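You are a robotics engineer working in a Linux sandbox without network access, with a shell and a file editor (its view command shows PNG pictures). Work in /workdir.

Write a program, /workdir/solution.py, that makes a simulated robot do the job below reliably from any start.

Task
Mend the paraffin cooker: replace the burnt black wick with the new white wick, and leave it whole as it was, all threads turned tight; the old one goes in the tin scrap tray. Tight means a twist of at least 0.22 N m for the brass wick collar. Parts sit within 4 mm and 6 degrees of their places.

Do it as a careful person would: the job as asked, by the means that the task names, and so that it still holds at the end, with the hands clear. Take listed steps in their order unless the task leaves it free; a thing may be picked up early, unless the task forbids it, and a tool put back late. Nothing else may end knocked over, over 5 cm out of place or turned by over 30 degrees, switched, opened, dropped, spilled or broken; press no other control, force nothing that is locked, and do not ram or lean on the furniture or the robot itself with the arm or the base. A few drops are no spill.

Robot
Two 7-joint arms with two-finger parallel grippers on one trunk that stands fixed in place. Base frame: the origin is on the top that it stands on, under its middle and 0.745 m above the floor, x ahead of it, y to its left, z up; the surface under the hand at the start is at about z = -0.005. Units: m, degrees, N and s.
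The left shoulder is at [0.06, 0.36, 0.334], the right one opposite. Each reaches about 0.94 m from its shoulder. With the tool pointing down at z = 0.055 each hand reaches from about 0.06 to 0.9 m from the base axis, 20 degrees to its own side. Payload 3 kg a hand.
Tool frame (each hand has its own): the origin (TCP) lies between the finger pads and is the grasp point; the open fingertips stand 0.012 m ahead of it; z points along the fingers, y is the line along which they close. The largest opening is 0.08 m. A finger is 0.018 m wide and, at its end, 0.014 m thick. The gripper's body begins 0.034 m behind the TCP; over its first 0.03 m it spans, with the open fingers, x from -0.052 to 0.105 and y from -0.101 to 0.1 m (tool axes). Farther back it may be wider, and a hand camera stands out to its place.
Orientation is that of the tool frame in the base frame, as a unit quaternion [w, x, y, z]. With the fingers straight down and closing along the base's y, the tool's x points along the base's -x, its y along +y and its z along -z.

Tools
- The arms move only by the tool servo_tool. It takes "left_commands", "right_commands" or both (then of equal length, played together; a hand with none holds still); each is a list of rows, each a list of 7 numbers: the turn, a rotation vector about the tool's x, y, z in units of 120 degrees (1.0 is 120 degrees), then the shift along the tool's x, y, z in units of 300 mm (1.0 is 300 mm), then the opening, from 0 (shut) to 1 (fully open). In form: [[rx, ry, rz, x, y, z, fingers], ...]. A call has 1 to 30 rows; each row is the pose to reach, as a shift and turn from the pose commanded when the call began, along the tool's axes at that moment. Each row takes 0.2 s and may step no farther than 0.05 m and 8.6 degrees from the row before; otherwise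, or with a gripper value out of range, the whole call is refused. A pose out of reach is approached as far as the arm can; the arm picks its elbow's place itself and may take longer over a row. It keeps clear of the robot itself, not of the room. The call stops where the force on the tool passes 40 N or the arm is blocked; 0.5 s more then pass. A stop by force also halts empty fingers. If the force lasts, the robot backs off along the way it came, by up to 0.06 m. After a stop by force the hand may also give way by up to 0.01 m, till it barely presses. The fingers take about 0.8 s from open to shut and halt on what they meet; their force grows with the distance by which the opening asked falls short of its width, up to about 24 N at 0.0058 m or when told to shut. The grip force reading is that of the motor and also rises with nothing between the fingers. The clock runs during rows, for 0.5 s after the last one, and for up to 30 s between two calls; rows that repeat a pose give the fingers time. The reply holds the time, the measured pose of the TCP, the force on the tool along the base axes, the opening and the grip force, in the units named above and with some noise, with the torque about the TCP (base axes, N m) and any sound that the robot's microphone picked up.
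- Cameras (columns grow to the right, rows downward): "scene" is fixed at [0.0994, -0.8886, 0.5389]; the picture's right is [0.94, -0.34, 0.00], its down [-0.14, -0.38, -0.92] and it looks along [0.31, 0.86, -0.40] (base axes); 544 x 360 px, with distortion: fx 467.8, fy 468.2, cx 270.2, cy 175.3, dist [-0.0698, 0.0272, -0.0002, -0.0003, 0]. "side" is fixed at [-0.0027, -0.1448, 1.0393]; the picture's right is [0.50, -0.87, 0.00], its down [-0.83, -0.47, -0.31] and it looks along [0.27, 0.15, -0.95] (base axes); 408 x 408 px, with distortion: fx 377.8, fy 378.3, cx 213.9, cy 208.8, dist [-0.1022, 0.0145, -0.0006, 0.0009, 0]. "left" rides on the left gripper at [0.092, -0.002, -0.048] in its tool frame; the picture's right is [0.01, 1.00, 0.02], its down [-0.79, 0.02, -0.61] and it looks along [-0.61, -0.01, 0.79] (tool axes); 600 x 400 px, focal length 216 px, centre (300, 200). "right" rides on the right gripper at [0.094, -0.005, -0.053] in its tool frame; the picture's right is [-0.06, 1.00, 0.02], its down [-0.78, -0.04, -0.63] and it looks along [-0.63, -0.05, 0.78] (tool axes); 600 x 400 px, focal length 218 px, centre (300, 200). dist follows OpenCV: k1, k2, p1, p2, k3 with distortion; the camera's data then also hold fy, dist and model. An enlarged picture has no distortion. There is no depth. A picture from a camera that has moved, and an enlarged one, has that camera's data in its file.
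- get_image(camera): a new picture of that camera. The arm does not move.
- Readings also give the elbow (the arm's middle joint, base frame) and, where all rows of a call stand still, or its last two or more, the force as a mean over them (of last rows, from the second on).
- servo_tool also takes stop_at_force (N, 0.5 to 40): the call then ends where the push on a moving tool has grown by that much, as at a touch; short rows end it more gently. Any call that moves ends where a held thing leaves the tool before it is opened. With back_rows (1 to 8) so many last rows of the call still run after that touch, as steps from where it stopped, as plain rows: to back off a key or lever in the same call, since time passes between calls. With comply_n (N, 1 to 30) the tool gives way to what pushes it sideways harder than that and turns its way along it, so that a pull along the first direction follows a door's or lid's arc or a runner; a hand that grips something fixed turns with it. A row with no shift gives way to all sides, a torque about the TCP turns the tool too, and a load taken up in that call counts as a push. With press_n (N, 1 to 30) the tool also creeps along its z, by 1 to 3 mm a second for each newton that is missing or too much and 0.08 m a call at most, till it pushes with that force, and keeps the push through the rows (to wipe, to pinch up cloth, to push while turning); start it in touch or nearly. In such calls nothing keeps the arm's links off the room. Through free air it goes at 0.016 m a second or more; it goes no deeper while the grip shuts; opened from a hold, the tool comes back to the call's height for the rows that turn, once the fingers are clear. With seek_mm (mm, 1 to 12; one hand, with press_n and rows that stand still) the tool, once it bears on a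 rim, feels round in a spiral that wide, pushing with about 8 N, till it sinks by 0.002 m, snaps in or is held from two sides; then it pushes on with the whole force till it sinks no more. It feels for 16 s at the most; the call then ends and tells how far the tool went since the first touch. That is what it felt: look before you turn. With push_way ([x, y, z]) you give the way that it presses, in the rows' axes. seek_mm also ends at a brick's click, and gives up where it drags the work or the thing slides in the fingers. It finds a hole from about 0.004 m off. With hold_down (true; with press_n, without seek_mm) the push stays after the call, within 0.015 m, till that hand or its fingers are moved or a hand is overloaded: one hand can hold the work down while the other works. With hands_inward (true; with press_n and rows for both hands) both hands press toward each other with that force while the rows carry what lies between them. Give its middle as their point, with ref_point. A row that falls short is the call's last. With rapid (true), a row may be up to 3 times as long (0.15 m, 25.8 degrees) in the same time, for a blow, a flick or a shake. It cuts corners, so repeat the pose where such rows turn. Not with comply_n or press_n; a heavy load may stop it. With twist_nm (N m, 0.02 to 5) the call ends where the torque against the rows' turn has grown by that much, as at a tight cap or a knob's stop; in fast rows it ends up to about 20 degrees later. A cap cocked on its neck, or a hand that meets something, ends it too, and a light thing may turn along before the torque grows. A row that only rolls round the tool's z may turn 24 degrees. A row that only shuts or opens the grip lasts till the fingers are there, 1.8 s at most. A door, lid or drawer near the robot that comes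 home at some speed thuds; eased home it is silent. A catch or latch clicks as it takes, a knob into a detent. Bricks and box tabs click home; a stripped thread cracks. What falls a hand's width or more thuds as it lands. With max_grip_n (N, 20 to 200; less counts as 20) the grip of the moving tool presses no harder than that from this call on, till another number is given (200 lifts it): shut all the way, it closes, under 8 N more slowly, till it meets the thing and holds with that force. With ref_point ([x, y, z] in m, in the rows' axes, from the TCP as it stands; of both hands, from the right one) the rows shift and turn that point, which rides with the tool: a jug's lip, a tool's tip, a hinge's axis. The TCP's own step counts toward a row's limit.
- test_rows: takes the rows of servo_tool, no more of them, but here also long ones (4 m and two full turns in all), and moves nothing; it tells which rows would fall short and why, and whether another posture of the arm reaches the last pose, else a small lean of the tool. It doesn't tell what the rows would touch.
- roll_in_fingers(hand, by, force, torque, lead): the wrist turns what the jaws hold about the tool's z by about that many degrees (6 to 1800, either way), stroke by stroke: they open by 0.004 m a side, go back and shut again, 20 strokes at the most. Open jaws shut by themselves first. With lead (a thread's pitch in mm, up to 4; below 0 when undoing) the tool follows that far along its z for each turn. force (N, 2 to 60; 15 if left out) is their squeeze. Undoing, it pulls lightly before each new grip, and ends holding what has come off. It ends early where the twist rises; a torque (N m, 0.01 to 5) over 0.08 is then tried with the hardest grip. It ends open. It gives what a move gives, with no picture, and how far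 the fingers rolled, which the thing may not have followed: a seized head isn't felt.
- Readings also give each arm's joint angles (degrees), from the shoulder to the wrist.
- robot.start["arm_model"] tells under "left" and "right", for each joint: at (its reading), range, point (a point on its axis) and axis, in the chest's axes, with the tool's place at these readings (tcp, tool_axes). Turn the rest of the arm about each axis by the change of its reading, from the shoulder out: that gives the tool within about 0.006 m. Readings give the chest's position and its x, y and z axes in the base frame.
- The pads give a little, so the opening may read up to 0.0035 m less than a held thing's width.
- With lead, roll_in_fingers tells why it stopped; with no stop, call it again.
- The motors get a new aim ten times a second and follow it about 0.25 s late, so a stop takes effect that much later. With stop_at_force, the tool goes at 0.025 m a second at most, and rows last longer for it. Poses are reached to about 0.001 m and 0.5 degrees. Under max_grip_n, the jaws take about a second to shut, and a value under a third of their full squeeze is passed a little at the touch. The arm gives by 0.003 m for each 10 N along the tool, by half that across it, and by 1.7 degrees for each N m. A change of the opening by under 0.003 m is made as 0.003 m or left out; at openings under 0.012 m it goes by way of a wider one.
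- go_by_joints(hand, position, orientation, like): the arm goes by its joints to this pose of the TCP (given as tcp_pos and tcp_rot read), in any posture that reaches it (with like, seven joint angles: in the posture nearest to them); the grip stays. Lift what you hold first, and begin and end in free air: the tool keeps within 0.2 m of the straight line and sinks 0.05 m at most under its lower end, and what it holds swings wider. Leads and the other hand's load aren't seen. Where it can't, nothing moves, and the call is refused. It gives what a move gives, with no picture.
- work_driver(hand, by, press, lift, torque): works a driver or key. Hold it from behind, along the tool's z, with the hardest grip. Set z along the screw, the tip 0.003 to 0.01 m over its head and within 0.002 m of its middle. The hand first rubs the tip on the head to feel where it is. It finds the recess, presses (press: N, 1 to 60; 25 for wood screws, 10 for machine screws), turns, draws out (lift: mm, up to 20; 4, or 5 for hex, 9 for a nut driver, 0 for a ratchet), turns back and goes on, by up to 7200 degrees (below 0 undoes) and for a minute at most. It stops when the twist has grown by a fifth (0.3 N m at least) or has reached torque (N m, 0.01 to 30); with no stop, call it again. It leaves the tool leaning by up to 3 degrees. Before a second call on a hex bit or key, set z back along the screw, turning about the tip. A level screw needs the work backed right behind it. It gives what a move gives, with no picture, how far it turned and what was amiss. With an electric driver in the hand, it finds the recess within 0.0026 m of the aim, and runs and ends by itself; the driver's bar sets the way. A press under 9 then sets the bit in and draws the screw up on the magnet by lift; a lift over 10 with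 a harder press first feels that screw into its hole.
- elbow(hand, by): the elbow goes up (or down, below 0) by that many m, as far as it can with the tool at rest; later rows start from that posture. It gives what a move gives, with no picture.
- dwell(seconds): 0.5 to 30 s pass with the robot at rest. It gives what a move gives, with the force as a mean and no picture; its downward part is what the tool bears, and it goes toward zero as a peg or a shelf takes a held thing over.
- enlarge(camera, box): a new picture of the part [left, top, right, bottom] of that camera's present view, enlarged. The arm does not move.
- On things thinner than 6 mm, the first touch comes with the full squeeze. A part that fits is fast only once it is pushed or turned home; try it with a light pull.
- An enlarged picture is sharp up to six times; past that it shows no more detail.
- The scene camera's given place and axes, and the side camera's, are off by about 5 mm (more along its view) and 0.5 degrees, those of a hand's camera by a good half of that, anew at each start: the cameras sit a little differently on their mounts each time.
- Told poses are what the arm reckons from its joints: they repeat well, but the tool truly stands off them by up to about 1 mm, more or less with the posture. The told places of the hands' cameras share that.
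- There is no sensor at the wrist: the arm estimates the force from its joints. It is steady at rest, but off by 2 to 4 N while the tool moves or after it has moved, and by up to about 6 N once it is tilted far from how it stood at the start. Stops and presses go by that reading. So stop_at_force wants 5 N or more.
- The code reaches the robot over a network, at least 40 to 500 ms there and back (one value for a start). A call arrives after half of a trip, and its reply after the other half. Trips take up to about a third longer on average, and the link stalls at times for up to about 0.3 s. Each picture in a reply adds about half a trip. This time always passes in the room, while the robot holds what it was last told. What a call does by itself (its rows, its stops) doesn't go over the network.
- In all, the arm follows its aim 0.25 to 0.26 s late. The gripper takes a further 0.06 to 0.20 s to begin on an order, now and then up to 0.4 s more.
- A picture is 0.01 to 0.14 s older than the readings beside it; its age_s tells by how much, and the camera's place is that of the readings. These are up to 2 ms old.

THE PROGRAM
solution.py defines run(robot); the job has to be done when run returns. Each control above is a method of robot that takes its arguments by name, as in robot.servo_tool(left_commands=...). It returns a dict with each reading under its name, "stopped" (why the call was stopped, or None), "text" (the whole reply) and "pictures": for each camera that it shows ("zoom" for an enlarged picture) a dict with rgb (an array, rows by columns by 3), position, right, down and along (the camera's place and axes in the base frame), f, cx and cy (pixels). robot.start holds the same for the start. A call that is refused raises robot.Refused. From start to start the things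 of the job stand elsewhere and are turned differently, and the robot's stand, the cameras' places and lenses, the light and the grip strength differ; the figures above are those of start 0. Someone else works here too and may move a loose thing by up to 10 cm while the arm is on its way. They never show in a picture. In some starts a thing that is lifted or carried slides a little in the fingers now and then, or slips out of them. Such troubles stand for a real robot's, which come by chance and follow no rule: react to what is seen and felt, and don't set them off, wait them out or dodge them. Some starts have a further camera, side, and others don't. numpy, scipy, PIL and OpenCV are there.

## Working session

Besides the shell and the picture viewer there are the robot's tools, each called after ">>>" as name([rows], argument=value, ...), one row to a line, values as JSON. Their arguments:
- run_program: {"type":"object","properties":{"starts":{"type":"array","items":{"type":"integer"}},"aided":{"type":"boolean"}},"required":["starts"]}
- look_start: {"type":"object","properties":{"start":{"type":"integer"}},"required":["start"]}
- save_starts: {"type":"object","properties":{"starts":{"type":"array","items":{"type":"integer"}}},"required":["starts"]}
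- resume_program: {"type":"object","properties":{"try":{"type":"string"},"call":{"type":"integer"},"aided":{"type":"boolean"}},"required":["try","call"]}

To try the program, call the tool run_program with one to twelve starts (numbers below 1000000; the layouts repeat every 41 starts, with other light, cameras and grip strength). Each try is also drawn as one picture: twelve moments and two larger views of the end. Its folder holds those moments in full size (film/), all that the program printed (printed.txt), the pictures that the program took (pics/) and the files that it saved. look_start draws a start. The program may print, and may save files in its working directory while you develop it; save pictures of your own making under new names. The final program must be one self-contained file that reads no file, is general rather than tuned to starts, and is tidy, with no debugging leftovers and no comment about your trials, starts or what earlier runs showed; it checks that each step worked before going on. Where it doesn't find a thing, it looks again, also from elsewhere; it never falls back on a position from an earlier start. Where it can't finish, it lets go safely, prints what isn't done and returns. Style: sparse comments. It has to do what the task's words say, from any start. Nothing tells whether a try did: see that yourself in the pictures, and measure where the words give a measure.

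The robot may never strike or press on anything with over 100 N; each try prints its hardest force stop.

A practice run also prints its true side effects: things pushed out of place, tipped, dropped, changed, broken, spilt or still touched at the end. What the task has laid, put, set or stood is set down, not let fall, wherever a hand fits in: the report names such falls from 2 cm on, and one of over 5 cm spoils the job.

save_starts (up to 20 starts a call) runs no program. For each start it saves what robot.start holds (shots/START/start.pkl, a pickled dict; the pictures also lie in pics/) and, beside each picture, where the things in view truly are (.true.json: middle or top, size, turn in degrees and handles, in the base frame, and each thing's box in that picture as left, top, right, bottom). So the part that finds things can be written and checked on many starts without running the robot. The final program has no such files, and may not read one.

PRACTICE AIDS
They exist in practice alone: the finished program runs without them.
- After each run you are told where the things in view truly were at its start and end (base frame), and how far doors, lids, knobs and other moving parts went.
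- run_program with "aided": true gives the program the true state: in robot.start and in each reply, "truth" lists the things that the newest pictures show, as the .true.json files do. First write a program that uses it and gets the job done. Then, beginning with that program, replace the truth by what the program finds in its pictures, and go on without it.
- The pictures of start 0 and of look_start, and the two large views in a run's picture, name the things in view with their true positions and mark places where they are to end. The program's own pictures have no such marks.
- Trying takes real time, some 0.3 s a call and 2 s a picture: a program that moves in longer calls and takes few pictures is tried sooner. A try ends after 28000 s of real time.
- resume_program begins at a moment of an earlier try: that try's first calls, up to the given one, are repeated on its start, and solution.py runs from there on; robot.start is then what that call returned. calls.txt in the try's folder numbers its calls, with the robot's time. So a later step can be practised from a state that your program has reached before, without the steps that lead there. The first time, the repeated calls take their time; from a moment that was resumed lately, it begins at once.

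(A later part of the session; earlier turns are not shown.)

```bash
cd /workdir && cat src/f_plan.py src/e_find.py
```

```text
# ---------------------------------------------------------------- planning

class Bench:
    """What stands where, and how the arms get about among it."""

    def __init__(self, arms):
        self.arms, self.arm = arms, arms[-1]
        self.parts = cooker_parts()
        self.stand, _, self.casing, _, _, self.collar, self.burnt, self.wick = self.parts
        self.wick.seated = False
        self.tank, self.fittings, self.tray = Body(TANK), Body(FITTINGS), Body(TRAY, shift(z=-1), folds=2)
        self.leaflet, self.edges = None, []
        self.load = self.grip = None

    @property
    def level(self):
        return self.tank.pose[2, 3]

    @property
    def built(self):
        return [self.tank, self.fittings] + [part for part in self.parts if part.seated]

    def seat(self, part):
        return self.tank.pose @ shift(z=part.metres(part.seat)) @ rot("z", part.yaw)

    def move_cooker(self, pose):
        change = pose @ inv(self.tank.pose)
        for body in self.built:
            body.pose = change @ body.pose

    def covers(self, *but):
        """What may hide a thing from a camera."""
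        bodies = [self.tank, self.fittings, *self.parts, self.tray, self.leaflet, Body(MOUNTS)]
        return [body for body in bodies if body not in but]

    def obstacles(self, but=None):
        """Bodies, each with the berth to give it."""
        return ([(part.solid, 0.002 if part.seated else 0.008) for part in self.parts if part is not but]
                + [(body, 0.002) for body in (self.tank, self.fittings, self.tray) if body is not but]
                + [(self.leaflet, 0.015), (Body(MOUNTS), 0.008)])

    def inside(self, points, beyond=(0, 0, 0)):
        return np.min([distance + extra - points @ normal for (normal, distance), extra in zip(self.edges, beyond)], 0)

    def room(self, arm, poses, opening, but=None, grip=None):
        """How far the arm keeps from all but one part, up to 0.03 m; with a grip, it carries that part."""
        cloud = hand_points(opening)
        if grip is not None:
            cloud = np.vstack([cloud, but.at(inv(grip)).skin])
        points = place(poses, cloud)
        elbow, wrist = arm.posture(poses)[:2]
        links = np.concatenate([np.linspace(elbow, wrist, 5, axis=1), place(poses, np.outer([-0.13, -0.23], UP))], 1)
        girth = np.array([0.085] * 5 + [0.055, 0.06])
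        bodies = self.obstacles(but) + [(body, 0.02) for other in self.arms if other is not arm for body in other.idle]
        gaps = [self.inside(points, OVERHANG), self.inside(links, OVERHANG) - girth, 3 * (points[..., 2] - self.level)]
        for body, berth in bodies:
            gaps += [body.gap(points, berth + 0.03) - berth, body.gap(links, 0.15) - girth - berth]
        return np.min([gap.min(1) for gap in gaps], 0)

    def route(self, arm, start, goal, part=None, grip=None):
        """Legs (pose, bulge) that lead from start to goal over and round the things."""
        ends, hand = np.array([start, goal]), (part.opening if part else WIDE, part, grip)
        at_ends, slack = self.room(arm, ends, *hand) - 0.001, min(arm.posture(ends)[3].min(), 0)

        @functools.lru_cache(maxsize=None)
        def margin(leg, height, bulge):
            """The least room on a leg, leaving out what can't be helped near the ends."""
            a, b = (start, raised(start, height), raised(goal, height), goal)[leg:leg + 2]
            length = abs(arm.polar(a) - arm.polar(b)) @ [1, 0.009, 1, 0.002, 0.002, 0.002] + abs(bulge)
            poses = arm.between(a, b, np.linspace(0, 1, int(length / 0.025) + 2), bulge)
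            if arm.posture(poses)[3].min() < slack - 0.004:
                return -1
            room = self.room(arm, poses, *hand)
            gone = norm(poses[:, None, :2, 3] - ends[:, :2, 3])
            return room[room < (at_ends + 0.1 * gone).min(1)].min(initial=1)

        ways = itertools.product(np.arange(ends[:, 2, 3].min(), 0.6, 0.025), span(0.15, 0.05), (0.015, 0.007, 0))
        for height, bulge, need in sorted(ways, key=lambda w: w[0] + abs(w[1]) / 2 - 20 * w[2]):
            if min(margin(0, height, 0), margin(2, height, 0)) >= 0 and margin(1, height, bulge) >= need:
                return [(raised(start, height), 0), (raised(goal, height), bulge), (goal, 0)]

    def workable(self, arm, part, poses, costs, rise):
        """The tool poses from which the hand can rise straight up, as (cost, index), cheapest first."""
        slack = np.minimum(arm.posture(poses)[3], arm.posture(shift(z=rise + 0.04) @ poses)[3])
        need = 0.02 if part is self.collar else 0.004
        costs = costs + 8 * np.maximum(need + 0.025 - slack, 0)
        order, found = np.array([k for k in np.argsort(costs) if slack[k] > need]), []
        for i in range(0, len(order), 24):
            some, room = order[i:i + 24], 1
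            for z in (0, rise / 2, rise, rise + 0.04):
                room = np.minimum(room, self.room(arm, shift(z=z) @ poses[some], part.opening, part))
                some, room = some[room > 0], room[room > 0]
            found = sorted(found + list(zip(costs[some] + 15 * np.maximum(0.015 - room, 0), some)))
            while found and found[0][0] <= costs[order[i + 24:]].min(initial=np.inf):
                yield found.pop(0)

    def plan(self, part, goals, costs, seating=False):
        """The best arm, grip and goal for carrying the part, or None."""
        if self.load:
            choices, lifted = [(0, self.arm, self.grip)], part.pose
        else:
            grips, dislike = part.grips()
            lifted = shift(z=part.rise(part.seated)) @ part.pose
            choices = [(cost + 0.05 * (arm is not self.arm), arm, grips[k]) for arm in self.arms
                       for cost, k in self.workable(arm, part, part.pose @ grips, dislike, part.rise(part.seated))]
        best, plan, tried = np.inf, None, set()
        for cost, arm, grip in sorted(choices, key=lambda choice: choice[0]):
            kind = (arm, *np.round(inv(grip)[:3, 2:], 3).ravel())
            if cost + costs.min() >= best or (kind in tried and not seating):
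                continue
            tried.add(kind)
            totals = cost + costs + abs(arm.posture(goals @ grip)[2] - arm.posture(lifted @ grip)[2]) / 1500
            some, totals = goals[totals < best - 0.02], totals[totals < best - 0.02]
            for total, k in itertools.islice(self.workable(arm, part, some @ grip, totals, part.rise(seating)), 0, 40, 8):
                if total < best and self.route(arm, lifted @ grip, shift(z=part.rise(seating)) @ some[k] @ grip, part, grip):
                    best, plan = total, (arm, grip, some[k])
                if total >= best:
                    break
        return plan

    def spots(self, step, margin, but=None):
        """Places on the bare table, and how far each is from the things on it."""
        spots = grid(np.arange(0.02, 0.9, step), np.arange(-0.9, 0.9, step), [self.level])
        spots = spots[self.inside(spots) > margin]
        gaps = np.min([body.gap(spots + 0.012 * UP, margin + 0.1) for body, _ in self.obstacles(but)], 0)
        return spots[gaps > margin], gaps[gaps > margin]

    def parking(self, part):
        """Poses on the table where the part is out of the way, and their costs."""
        spots, gaps = self.spots(0.025, part.radius + 0.02, part)
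        tall = 0.13 if part.shape.skin[:, 2].max() > 40 else 0.07
        keep = [(self.tank, 0.15)] + [(body, tall) for body in (self.wick, self.tray) if body is not part]
        costs = norm(spots - part.pose[:3, 3]) + 5 * np.maximum(part.radius + 0.06 - gaps, 0)
        costs += 8 * np.maximum(part.radius + 0.09 - np.minimum(self.inside(spots), spots[:, 0]), 0)
        if part is not self.collar:
            costs += 0.2 * np.all([norm((spots - arm.shoulder)[:, :2]) < 0.76 for arm in self.arms], 0)
        for body, distance in keep:
            costs += 20 * np.maximum(part.radius + distance - norm((spots - body.pose[:3, 3])[:, :2]), 0)
        return turned(shifts(spots), costs, 24)

    def vantage(self, arm, point, distance, but=(), seen=()):
        """A tool pose that shows the point, unlike those it was seen from."""
        poses = np.array([facing(yaw, pitch) for yaw in range(0, 360, 15) for pitch in (0, 18, 36)] * 3)
        extra = np.repeat([0, 0.06, 0.12], len(poses) // 3)
        cameras = poses @ arm.mount
        poses[:, :3, 3] = point - cameras[:, :3, 3] - (distance + extra[:, None]) * cameras[:, :3, 2]
        _, _, roll, slack = arm.posture(poses)
        costs = 3 * extra + abs(roll - arm.posture(arm.pose)[2]) / 1000
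        for T in seen:
            costs += np.maximum(80 - norm(turn_of(inv(T) @ poses)), 0) / 100
        for k in np.argsort(costs):
            eye = (poses[k] @ arm.mount)[:3, 3]
            if (slack[k] > 0.01 and not any(body.hides(point[None], eye)[0] for body in self.covers(*but))
                    and self.room(arm, poses[k:k + 1], WIDE, self.load, self.grip)[0] > 0.015):
                return poses[k]

    def resting_pose(self, arm):
        angles = np.sign(arm.shoulder[1]) * np.arange(50, -25, -10)
        poses = np.array([shift(*arm.shoulder + 0.3 * way(a) + 0.26 * UP) @ facing(a) for a in angles])
        return poses[np.argmax(np.minimum(self.room(arm, poses, WIDE), 0.01))]

    def swing(self, arm, part, point):
        """The widest range of yaws through which the hand can turn at the point."""
        yaws = bearing(point - arm.shoulder) - arm.mid_roll + span(130, 10)
        poses = np.array([shift(*point) @ facing(yaw) for yaw in yaws])
        runs, count = ndimage.label((arm.posture(poses)[3] > 0) & (self.room(arm, poses, part.opening, part) > 0))
        yaws = max((yaws[runs == k + 1] for k in range(count)), key=len, default=[])
        if len(yaws) < 4:
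            raise Trouble("the hand has no room to turn the collar")
        return yaws[0], yaws[-1]


def turned(poses, costs, count):
    """Each pose at so many turns about its axis."""
    turns = np.array([rot("z", 360 * k / count) for k in range(count)])
    return (poses[:, None] @ turns).reshape(-1, 4, 4), np.repeat(costs, count).astype(float)


# ---------------------------------------------------------------- finding things

def find_cooker(views):
    """Where green surrounds orange, roughly."""
    spots = shifts(grid(np.arange(0, 0.8, 0.008), np.arange(-0.8, 0.8, 0.008), [TOP]))
    around = way(np.arange(0, 360, 20))
    score = 0
    for view in views:
        green = view.tone[..., 1] - view.tone[..., 0]
        deck, casing, table = (sample(green, view.project(place(spots, r * around + z * UP))).mean(1)
                               for r, z in ((0.078, 0.052), (0.03, 0.11), (0.14, 0)))
        score = score + np.maximum(np.minimum(deck - casing, deck - table), 0)
    return spots[score.argmax()]


def in_line(view, body, aside, deep):
    """The body shifted to where this one picture has it, whatever the camera's error."""
    ray = unit(body.middle - view.eye)
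    across = unit(np.cross(ray, view.pose[:3, 1]))
    body = slide([view], body, (aside, aside, deep / 3), axes=np.array([across, np.cross(ray, across), 3 * ray]))
    return fit([view], body, [0.004] * 3 + [0.5] * 3)


def pad_offset(views):
    """Where one camera's pictures have the open fingers, in the tool's axes."""
    views = [copy.copy(view) for view in views]
    for view in views:
        view.hand = view.hand.at(np.eye(4))
    pads = slide(views, Body(PADS), (0.009, 0.009, 0.007), axes=(views[0].pose[:3, :3] * [1, 1, 2]).T)
    return fit(views, pads, [0.003] * 3 + [0] * 3, reaches=(0.001, 0.0005, 0.0003)).pose[:3, 3]


def calibrate(views, cooker, aside, deep):
    """The cooker's place and size together with each camera's error, from several sides."""
    fixes = list({id(view.fix): view.fix for view in views}.values())
    for fix in fixes:
        fix[:3] -= pad_offset([view for view in views if view.fix is fix])
    by_pads = np.array(fixes) * [1, 1, 1, 0, 0, 0]
    pairs = [[(*pair[:4], 12) for pair in pair_edges(v, [in_line(v, cooker, aside, deep)], (), 0.001)]
             for v in views]

    def build(x):
        for fix, value in zip(fixes, by_pads + x[5:].reshape(-1, 6)):
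            fix[:] = value
        pose = shift(x[0], x[1], TOP + x[2] - cooker.pose[2, 3]) @ cooker.pose @ rot("z", x[3])
        return [Body(cooker.shape, pose, cooker.scale + x[4])]

    spread = np.array([0.02, 0.02, 0.008, 3, 0.08] + ([0.0005] * 3 + [0.3] * 3) * len(fixes))
    x = solve(views, build, np.zeros(len(spread)), 10 * spread, pairs, 5)
    return build(refine(views, build, spread, x=x, reaches=(0.001, 0.0006)))[0]


def scan(views, body, spots, tolerance, others=(), tile=0.12):
    """match() of the body shifted by each of many spots."""
    scores = np.zeros(len(spots))
    tiles = np.unique(np.round(spots / [tile, tile, 0.03]), axis=0, return_inverse=True)[1].ravel()
    for k in range(tiles.max(initial=-1) + 1):
        own = spots[tiles == k]
        centre = own.mean(0)
        there = body.at(shift(*centre) @ body.pose)
        total, weight = np.zeros(len(own)), np.full(len(own), 0.5)
        for view in views:
            seen = view.shows(body.middle + own, (view.hand, *others))
            if seen.any():
                edges, normals = view.outline(there, framed=False)
                some = np.linspace(0, len(edges) - 1, 70).astype(int)
                uv = view.project(there.world(edges[some, :3]) + (own[seen] - centre)[:, None])
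                total[seen] += view.agreement(uv, normals[some], view.pixels(tolerance, there.middle)).mean(1)
                weight += seen
        scores[tiles == k] = total / weight
    return scores


def peaks(spots, scores, count, apart_by):
    best, scores = [], scores.copy()
    while len(best) < count and scores.max(initial=0) > 0:
        best.append(scores.argmax())
        scores[norm(spots - spots[best[-1]]) < apart_by] = 0
    return best


def on_level(views, body, reach, others):
    """The body moved on its level, within reach, to where the pictures have it."""
    body = slide(views, body, (reach, reach, 0), others)
    if body.folds:
        body = swivel(views, body, 12, others)
    return fit(views, body, (0.002, 0.002, 0, 0, 0, 2 * bool(body.folds)), others)


def stretch(views, body, others, spread):
    """Refine the place, turn and size of something that stands on the table."""
    def build(x):
        return [Body(body.shape, shift(*x[:2]) @ body.pose @ rot("z", x[2]), body.scale + x[3], body.folds)]

    return build(refine(views, build, (0.01, 0.01, 4, spread), others, (0.006, 0.004, 0.003, 0.002)))[0]


def find_leaflet(views, near, others):
    tries = []
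    for yaw, size in itertools.product(np.arange(-130, -49, 5), (0.94, 1.0, 1.06)):
        body = Body(LEAFLET, shift(*near) @ rot("z", yaw) @ shift(0, 0.25, 0.002), size)
        edges = LEAFLET.edges[::4]
        offsets = grid(span(0.3, 0.012), span(0.17, 0.008), [0]) @ body.pose[:3, :3].T
        score = 0
        for view in views:
            points = body.world(edges[:, :3]) + offsets[:, None]
            uv, normals = view.normals(points, points + edges[:, 3:] @ body.pose[:3, :3].T / 1000)
            score = score + (view.agreement(uv, normals, 2.8) * sample(view.open, uv / 4)).mean(1)
        tries.append((score.max(), body.at(shift(*offsets[score.argmax()]) @ body.pose)))
    tries = [stretch(views, body, others, 0.05) for _, body in sorted(tries, key=lambda t: -t[0])[:5]]
    return max(tries, key=lambda body: match(views, body, others, 0.002))


def find_table(views, inside, others):
    """The table's right, far and left edges as (outward normal, distance), round the points inside."""
    centre, along = inside.mean(0), span(0.4, 0.02)
    masks = [view.uncovered(others, centre[2]) for view in views]
    best = -1, None
    for yaw in span(24, 0.75):
        total, edges = 0, []
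        for normal in way(yaw + span(90, 90)):
            side = np.cross(UP, normal)
            out = ((inside - centre) @ normal).max() + np.arange(0.005, 0.6, 0.004)
            points = centre + out[:, None, None] * normal + along[:, None] * side
            votes, seen = 0, 25
            for view, mask in zip(views, masks):
                uv, normals = view.normals(points, points + side / 1000)
                weight = sample(mask, uv / 4)
                votes, seen = votes + (view.agreement(uv, normals, 1.4) * weight).sum(1), seen + weight.sum(1)
            score = votes / seen
            first = np.argmax(score >= min(0.6 * score.max(), 0.3))
            total += score[first:first + 4].max()
            edges.append((normal, centre @ normal + out[first]))
        best = max(best, (total, edges), key=lambda t: t[0])
    return best[1]
```

```bash
cd /workdir && cat src/g_job.py dev/log.py
```

```text
# ---------------------------------------------------------------- the job

class Looker(Bench):
    """Keeps the bench's record true to what the cameras show."""

    def go(self, goal):
        legs = self.route(self.arm, self.arm.pose, goal, self.load, self.grip)
        if legs is None:
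            raise Trouble("the arm has no clear way")
        for pose, bulge in legs:
            if apart(self.arm.pose, pose) > 0.001 and self.arm.move(pose, 0.025 if self.load else 0.036, bulge):
                raise Again
        self.follow()

    def follow(self):
        if self.load:
            self.load.pose = self.arm.pose @ inv(self.grip)

    def rest(self, arm):
        self.arm = arm
        self.go(self.resting_pose(arm))
        arm.idle = arm.bodies(arm.pose)

    def use(self, arm):
        if arm is not self.arm:
            self.rest(self.arm)
            self.arm = arm

    def tour(self, point, distance, count, but=()):
        """Take the camera to so many different views of the point."""
        seen = []
        for _ in range(count):
            pose = self.vantage(self.arm, point, distance, but, seen)
            if pose is not None:
                seen.append(pose)
                self.go(pose)
                yield

    def size_up(self, cooker):
        for body in (self.tank, self.fittings, *self.parts):
            body.scale = cooker.scale
        self.tank.pose = self.fittings.pose = cooker.pose
        for part in self.built[2:]:
            part.pose = self.seat(part)

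    def overview(self):
        """From high up, roughly: the cooker, the leaflet and the table's edges."""
        views = [arm.look() for arm in self.arms]
        for ahead, height, pitch in ((0.33, 0.45, 28), (0.38, 0.42, 38), (0.3, 0.52, 20)):
            for arm in self.arms:
                arm.move(raised(arm.pose, 0.4))
                arm.move(shift(ahead, arm.pose[1, 3], height) @ facing(0, pitch))
                arm.idle = arm.bodies(arm.pose)
            views += [arm.look() for arm in self.arms]
            cooker = calibrate(views[2:], Body(COOKER, find_cooker(views[2:]), 1.03), 0.04, 0.05)
            others = [cooker, Body(MOUNTS)]
            self.leaflet = find_leaflet(views, cooker.pose[:3, 3], others)
            note('overview', match(views[2:], cooker, (), 0.002), match(views, self.leaflet, others, 0.002))  #dev
            if min(match(views[2:], cooker, (), 0.002), match(views, self.leaflet, others, 0.002)) > 0.3:
                self.size_up(cooker)
                feet = np.vstack([cooker.skin, self.leaflet.skin]) * [1, 1, 0] + self.level * UP
                self.edges = find_table(views, feet, others + [self.leaflet])
                return views
        raise Trouble("the cooker and its leaflet aren't in sight")

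    def survey(self):
        views, close = self.overview(), []
        self.rest(self.arms[1])
        for arm in self.arms:
            self.use(arm)
            close += [arm.look() for _ in self.tour(self.stand.middle, 0.26, 3, self.built)]
        cooker = calibrate(views[2:] + close, Body(COOKER, self.tank.pose, self.tank.scale), 0.01, 0.015)
        self.size_up(cooker)
        for body in (self.stand, self.casing, self.fittings):
            others = self.covers(body, self.stand if body is self.stand else None)
            body.pose = fit(close, swivel(close, body, 180 / body.folds, others), (0, 0, 0, 0, 0, 2), others).pose
        for part in (self.stand, self.casing):
            part.yaw = wrap(bearing((inv(self.fittings.pose) @ part.pose)[:, 0]), 360 / part.folds)
        self.size_up(cooker.at(self.fittings.pose))
        cooker = calibrate(views[2:] + close, joined(*self.built), 0, 0)
        note('cooker', match(close, cooker), self.stand.yaw, self.casing.yaw, [e[1] for e in self.edges])  #dev
        if match(close, cooker) < 0.45:
            raise Trouble("the cooker doesn't look as expected")
        self.size_up(cooker)
        for body in (self.wick, self.tray):
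            if not self.search(views + close, body):
                self.find(body)

    def search(self, views, body):
        """Look for a loose thing all over the table in these pictures."""
        step = 0.004 if body.folds == 0 else 0.008
        others = self.covers(body)
        spots = self.spots(step, 0.0, body)[0]
        poses = [rot("z", yaw) for yaw in np.arange(0, 360 / (body.folds or 360), 12)]
        scores = np.array([scan(views[:4], body.at(pose), spots, step / 2, others, 25 * step) for pose in poses])
        found = [on_level(views, body.at(shift(*spots[k]) @ poses[scores[:, k].argmax()]), 2 * step, others)
                 for k in peaks(spots, scores.max(0), 4, 0.03)]
        marks = [self.agrees(views, one, others) for one in found]
        note('search', name_of(body), np.round(marks, 2))  #dev
        if max(marks, default=0) > 0.4:
            body.pose = found[np.argmax(marks)].pose
            return True

    def agrees(self, views, body, others):
        return match(views, body, others, 0.002 if body.shape is TRAY else 0.0004)

    def find(self, body):
        for arm in [self.arm] if self.load else sorted(self.arms, key=lambda arm: arm is not self.arm):
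            self.use(arm)
            point = np.r_[body.pose[:2, 3], self.level]
            if self.search([arm.look() for _ in self.tour(point, 0.4, 3, self.covers())], body):
                return
        raise Trouble("a part is nowhere to be seen")

    def see(self, body, view=None, reach=0.012):
        """Bring a thing's place up to date from a close picture."""
        view = view or self.arm.look(self.frame(body))
        members = self.built if body in self.built else [body]
        whole, others = joined(*members) if len(members) > 1 else body, self.covers(*members)
        found = on_level([view], whole, reach, others)
        mark = self.agrees([view], found, others)
        seen(self, view, members[0], whole, found, mark, others)  #dev
        if mark < 0.3:
            raise Again(members[0])
        if len(members) > 1:
            self.move_cooker(found.pose)
        else:
            body.pose = found.pose

    def frame(self, *bodies):
        """Points that a picture of these things should take in."""
        bodies = [body for body in bodies if body]
        bodies += [self.tank] * any(body in self.built for body in bodies)
        return np.vstack([body.skin + 0.012 * way(a) for body in bodies for a in (0, 120, 240)])

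    def in_fingers(self, view):
        """Where this picture alone has the load; it can slide and swing between the pads."""
        self.follow()
        tool, others, found = self.arm.pose, self.covers(self.load), self.load
        for step, angle, count in ((0.002, 4, 7), (0.0007, 1.3, 3)):
            moves = [shift(x, 0, z) @ rot("y", a) for x, z, a in grid(*[span(count, 1)] * 3) * [step, step, angle]]
            found = best_move([view], found, tool @ np.array(moves) @ inv(tool), 0.7 * step, others)
        kept, found = (fit([view], body, (0.002, 0.0005, 0.002, 0.3, 2, 0.2), others, tool) for body in (self.load, found))
        marks = match([view], kept, others) + 0.03, match([view], found, others)
        return (kept, found)[np.argmax(marks)], max(marks)

    def see_load(self, view):
        found, mark = self.in_fingers(view)
        held(self, view, found, mark)  #dev
        looks = inv(self.arm.pose) @ found.pose
        if apart(looks, self.looks) > 0.0015:
            self.grip, self.looks = self.grip @ self.looks @ inv(looks), looks
            self.follow()


class Mender(Looker):
    def approach(self, part, grip):
        """Bring the open fingers round the part."""
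        arm, above, expected = self.arm, shift(z=part.rise()), part.pose
        self.go(above @ part.pose @ grip)
        self.see(part)
        if apart(expected, part.pose) > 0.008:
            raise Again
        arm.jaws(part.opening)
        arm.settle(above @ part.pose @ grip)
        if arm.move(part.pose @ grip, 0.005, stop_at_force=9):
            raise Again
        arm.settle(part.pose @ grip)

    def clasp(self, part):
        self.arm.jaws(0)
        if not -0.004 < self.arm.width - part.metres(part.thick) < 0.0025:
            raise Again

    def take(self, part, grip):
        arm, rise = self.arm, part.rise(part.seated)
        self.approach(part, grip)
        if part is self.collar and part.seated:
            view = self.unscrew()
        else:
            self.clasp(part)
            view = arm.look(self.frame(part))
            self.see(part, view, 0.005)
        self.load, self.grip, part.seated = part, inv(part.pose) @ arm.pose, False
        self.looks = inv(arm.pose) @ self.in_fingers(view)[0].pose
        note('bias', (self.looks - inv(self.grip))[:3, 3] * 1000, turn_of(self.looks @ self.grip))  #dev
        if arm.move(shift(z=rise) @ arm.pose, 0.005, stop_at_force=25):
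            raise Again
        self.follow()

    def lower(self, part, goal, base):
        """Carry the load to its goal, which moves with the base, and bring it down there."""
        arm, seating = self.arm, base is self.tank
        relative = inv(base.pose) @ goal if base else None
        heights = part.rise(seating), part.metres(part.snug) * seating + 0.007
        self.go(shift(z=heights[0]) @ goal @ self.grip)
        for height in heights:
            if arm.move(shift(z=height) @ goal @ self.grip, 0.005, stop_at_force=8):
                raise Again
            if seating or height == heights[0]:
                self.follow()
                view = arm.look(self.frame(part, base))
                self.see_load(view)
                if base:
                    self.see(base, view)
                    goal = base.pose @ relative
                if apart(arm.pose, shift(z=height) @ goal @ self.grip) > 0.012:
                    raise Again
                arm.settle(shift(z=height) @ goal @ self.grip)
        allowed = 0.009 if seating and part is self.collar else 0.0025
        for feel in (False, True):
            if feel:
                down = (-UP @ arm.aim[:3, :3]).tolist()
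                arm.send(np.zeros((4, 6)), press_n=7, seek_mm=3, push_way=down)
            else:
                arm.move(shift(z=-0.002) @ goal @ self.grip, 0.002, stop_at_force=7)
            self.follow()
            self.see_load(arm.look(self.frame(part, base)))
            note('down', part.name, (part.pose - goal)[:3, 3] * 1000, tilt(part.pose), 'FELT' * feel)  #dev
            if (part.pose - goal)[2, 3] < allowed and tilt(inv(goal) @ part.pose) < 4:
                return
            if not seating:
                break
        raise Again

    def let_go(self, part):
        self.load = self.grip = None
        self.arm.jaws(max(part.opening, self.arm.width + 0.006) if self.arm.opening == 0 else self.arm.opening)
        self.arm.move(shift(z=part.rise() + 0.01) @ self.arm.pose, 0.015)
        self.arm.jaws(WIDE)

    def goals(self, part, base):
        if base is self.tank:
            poses, costs = turned(self.seat(part)[None], [0.5 * (part is not self.wick)], part.folds or 24)
            return poses, costs * (np.arange(len(costs)) > 0)
        if base is self.tray:
            return turned(self.tray.pose @ shifts(np.array([[0, 0, 0.0035]])), [0], 24)
        return self.parking(part)

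    def bring(self, part, base=None):
        """Move the part onto the tank, into the tray or, with no base, out of the way."""
        for _ in range(10):
            try:
                plan = self.plan(part, *self.goals(part, base), base is self.tank)
                if plan is None:
                    raise Trouble(f"no hand can move the {part.name}")
                arm, grip, goal = plan
                note('==', part.name, name_of(base), arm.side, round(180 - tilt(grip)), goal[:2, 3])  #dev
                self.use(arm)
                if not self.load:
                    self.take(part, grip)
                self.lower(part, goal, base)
                if base is self.tank and part is self.collar:
                    self.tighten()
                self.let_go(part)
                part.seated = base is self.tank
                part.pose = self.seat(part) if part.seated else goal
                self.see(part)
                return
            except Again as event:
                again(self, part, event)  #dev
                if isinstance(event, Lost) or not self.load:
                    self.let_go(part)
                else:
                    self.arm.move(raised(self.arm.pose, (goal @ self.grip)[2, 3] + part.rise(True)), 0.005)
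                    self.follow()
                for body in [part] if isinstance(event, Lost) and not part.seated else event.args:
                    self.find(body)
        raise Trouble(f"the {part.name} won't go to its place")

    def regrip(self, yaw):
        """Open, swing round to yaw, centre on the collar and shut again."""
        arm = self.arm
        arm.jaws(self.collar.opening)
        arm.roll(arm.polar(arm.pose)[3] - yaw + 0.01, 22)
        self.see(self.tank)
        arm.settle(shift(*self.tank.pose[:2, 3], arm.pose[2, 3]) @ facing(yaw))
        self.clasp(self.collar)

    def unscrew(self):
        """Turn the collar till it lifts without the tank; returns the picture that shows it."""
        arm, collar = self.arm, self.collar
        below, turned_by = collar.pose[2, 3] - arm.pose[2, 3], 0
        while turned_by < 3000:
            low, high = self.swing(arm, collar, arm.pose[:3, 3])
            self.regrip(low)
            if not turned_by:
                before = self.tank.pose
                arm.roll(-20, 3, press_n=18)
                self.see(self.tank)
                if apart(before, self.tank.pose) > 0.011:
                    raise Trouble("the collar is seized")
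            stroke = high - arm.polar(arm.pose)[3]
            arm.roll(-stroke, 8.5, LEAD * stroke / 360) if stroke < 250 else arm.roll(-250, 8.5, LEAD * 250 / 360)
            turned_by += stroke
            collar.pose = shift(z=arm.pose[2, 3] + below - collar.pose[2, 3]) @ collar.pose
            if turned_by > 1150:
                screwed = arm.pose
                arm.move(shift(z=0.005) @ screwed, 0.002, stop_at_force=10)
                view, others = arm.look(self.frame(self.tank)), self.covers(self.tank)
                tank = slide([view], self.tank, (0.002, 0.002, 0.008), others)
                note('lifted', (tank.pose - self.tank.pose)[:3, 3] * 1000)  #dev
                if arm.pose[2, 3] - screwed[2, 3] - (tank.pose[2, 3] - self.level) > 0.003:
                    collar.pose = shift(z=arm.pose[2, 3] + below - collar.pose[2, 3]) @ collar.pose
                    return view
                arm.move(screwed, 0.002)
        raise Trouble("the collar doesn't come off")

    def tighten(self):
        arm, collar = self.arm, self.collar
        low, high = self.swing(arm, collar, arm.pose[:3, 3])
        turned_by = 0
        while turned_by < 2500:
            yaw = arm.polar(arm.pose)[3]
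            stopped = yaw - low > 10 and arm.roll(min(yaw - low, 210), 7, press_n=12, twist_nm=0.3)
            turned_by += yaw - arm.polar(arm.pose)[3]
            self.follow()
            self.regrip(high)
            note('stroke', turned_by, stopped)  #dev
            if stopped and "twist" in (arm.roll(30, 1.5, press_n=18, twist_nm=0.5) or ""):
                return
        raise Trouble("the collar doesn't come tight")

    def mend(self):
        self.survey()
        for part in self.parts[:6]:
            self.bring(part)
        self.bring(self.burnt, self.tray)
        for part in [self.wick] + self.parts[5::-1]:
            self.bring(part, self.tank)
        self.rest(self.arm)


def run(robot):
    readings = dict(robot.start)
    mender = Mender([Arm(robot, side, readings) for side in ("left", "right")])
    try:
        mender.mend()
    except Trouble as trouble:
        print(f"Not done: {trouble}.")

# ---- development logging
import pickle, time, traceback, os, builtins
LOG = {'n': 0, 'truth': {}}
_LOGF = open('log.txt', 'w', buffering=1)
np.set_printoptions(precision=3, suppress=True, linewidth=200)
def note(*a):
    builtins.print(*[round(float(x), 2) if isinstance(x, (float, np.floating)) else x for x in a], file=_LOGF)
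def print(*a):
    note(*a); builtins.print(*a)
TRUE = {'pot stand': 'black pot stand', 'flame spreader': 'flame spreader', 'casing': 'orange burner casing', 'outer sleeve': 'flanged outer sleeve',
        'inner sleeve': 'narrow inner sleeve', 'collar': 'brass wick collar', 'burnt wick': 'burnt black wick', 'new wick': 'new white wick',
        'tank': 'green paraffin cooker tank', 'tray': 'tin scrap tray'}
def name_of(b):
    return None if b is None else getattr(b, 'name', None) or ('tray' if b.shape is TRAY else 'tank')
def off(name, b):
    t = LOG['truth'].get(TRUE.get(name))
    if not t or t['n'] < LOG['n']: return ''
    c = t.get('centre') or t['top']
    s = 'err %s' % np.round((b.middle[:2] - c[:2]) * 1000, 1)
    if 'foot_top_z' in t: s += ' z %.1f' % ((b.skin[:, 2].min() - t['foot_top_z'][0]) * 1000)
    if b.folds: s += ' yaw %.1f' % wrap(bearing(b.pose[:, 0]) - t['yaw'], 360 / b.folds)
    s += ' tilt %s' % t.get('tilt')
    k = LOG['truth'].get(TRUE['collar'])
    if name == 'tank' and k and k['n'] >= LOG['n']: s += ' tankyaw %d rel %d cz %s' % (t['yaw'], wrap(k['yaw'] - t['yaw']), k.get('foot_top_z'))
    return s
def paint(view, body, others, col):
    if not hasattr(view, 'im'): view.im = np.ascontiguousarray((255 * (view.rgb[..., ::-1] / 255.) ** 0.65).astype('u1'))
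    for u in view.project(body.world(view.outline(body, others)[0][:, :3])) - 0.5:
        cv2.circle(view.im, (int(u[0] * 16), int(u[1] * 16)), 8, col, -1, cv2.LINE_AA, 4)
    cv2.imwrite('o%03d.jpg' % view.n, view.im[::-1, ::-1])
def state(self, n):
    pickle.dump(dict(parts=[(p.pose, p.seated, p.yaw) for p in self.parts], tank=self.tank.pose, scale=self.tank.scale, tray=self.tray.pose, trayscale=self.tray.scale,
                     leaflet=(self.leaflet.pose, self.leaflet.scale), edges=self.edges, load=name_of(self.load), grip=self.grip,
                     arm=self.arm.side, fix=[a.fix for a in self.arms], readings={k: v for k, v in self.arm.readings.items() if k != 'pictures'}), open('s%03d.pkl' % n, 'wb'))
def seen(self, view, first, whole, found, mark, others):
    note('  see v%d' % view.n, name_of(first), 'm', mark, 'moved', np.round((found.pose - whole.pose)[:2, 3] * 1000, 1), turn_of(inv(whole.pose) @ found.pose)[2], off(name_of(first), found))
    paint(view, found, others, (0, 255, 255)); state(self, view.n)
def held(self, view, found, mark):
    looks = inv(self.arm.pose) @ found.pose
    note('  held v%d' % view.n, 'm', mark, 'slip', np.round((looks - self.looks)[:3, 3] * 1000, 1), np.round(turn_of(looks @ inv(self.looks)), 1), off(found.name, found), '| kept', off(found.name, self.load))
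    paint(view, found, self.covers(self.load), (255, 255, 0)); state(self, view.n)
def again(self, part, event):
    where = [f.name for f in traceback.extract_tb(event.__traceback__)][1:]
    print('Again', part.name, type(event).__name__, [name_of(b) for b in event.args], [w for w in where if w[0] != '_'], round(self.arm.readings['clock']))
_call, _view, _send = Arm.call, Arm.view, Arm.send
def _call2(self, name, **a):
    r = _call(self, name, **a)
    t = r.get('truth') or []
    if isinstance(t, dict): t = t.get('things', [])
    if r.get('pictures'):
        for x in t: LOG['truth'][x['name']] = dict(x, n=LOG['n'] + 1)
    ex = [l for l in r['text'].split('\n') if not l.startswith(('left_', 'right_', 'chest', 'clock', 'truth', 'stops so')) and 'allow a turn' not in l]
    if ex and name not in ('get_image', 'enlarge'): note('      !', ' | '.join(l.split('; the commanded')[0] for l in ex))
    return r
def _view2(self, picture):
    v = _view(self, picture)
    LOG['n'] += 1; v.n = LOG['n']
    d = {k: w for k, w in picture.items() if k != 'rgb'}
    d.update(jpg=cv2.imencode('.png', picture['rgb'][..., ::-1])[1], side=self.side, pose=self.pose, width=self.width,
             fix=self.fix.copy(), T=dict(LOG['truth']), clock=self.readings['clock'])
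    pickle.dump(d, open('v%03d.pkl' % v.n, 'wb'))
    return v
def _send2(self, steps, **o):
    try:
        return _send(self, steps, **o)
    finally:
        T = self.pose; q = self.polar(T); el, wr, roll, slack = self.posture(T)
        note('    %6.1f %s n%2d' % (self.readings['clock'], self.side[0], len(steps)), np.round(T[:3, 3] * 1000, 1), 'yaw %.1f lean %.1f %.1f' % (q[3], q[4], q[5]),
             'F', self.reading('ft_force'), 'tz %.2f' % self.reading('torque')[2], 'w %.1f %.0f' % (self.width * 1000, self.reading('finger_force')),
             'el %.2f sl %.2f' % (norm(el - self.reading('elbow')), slack), ' '.join('%s=%s' % kv for kv in o.items() if kv[0] != 'push_way'))
Arm.call, Arm.view, Arm.send = _call2, _view2, _send2
```

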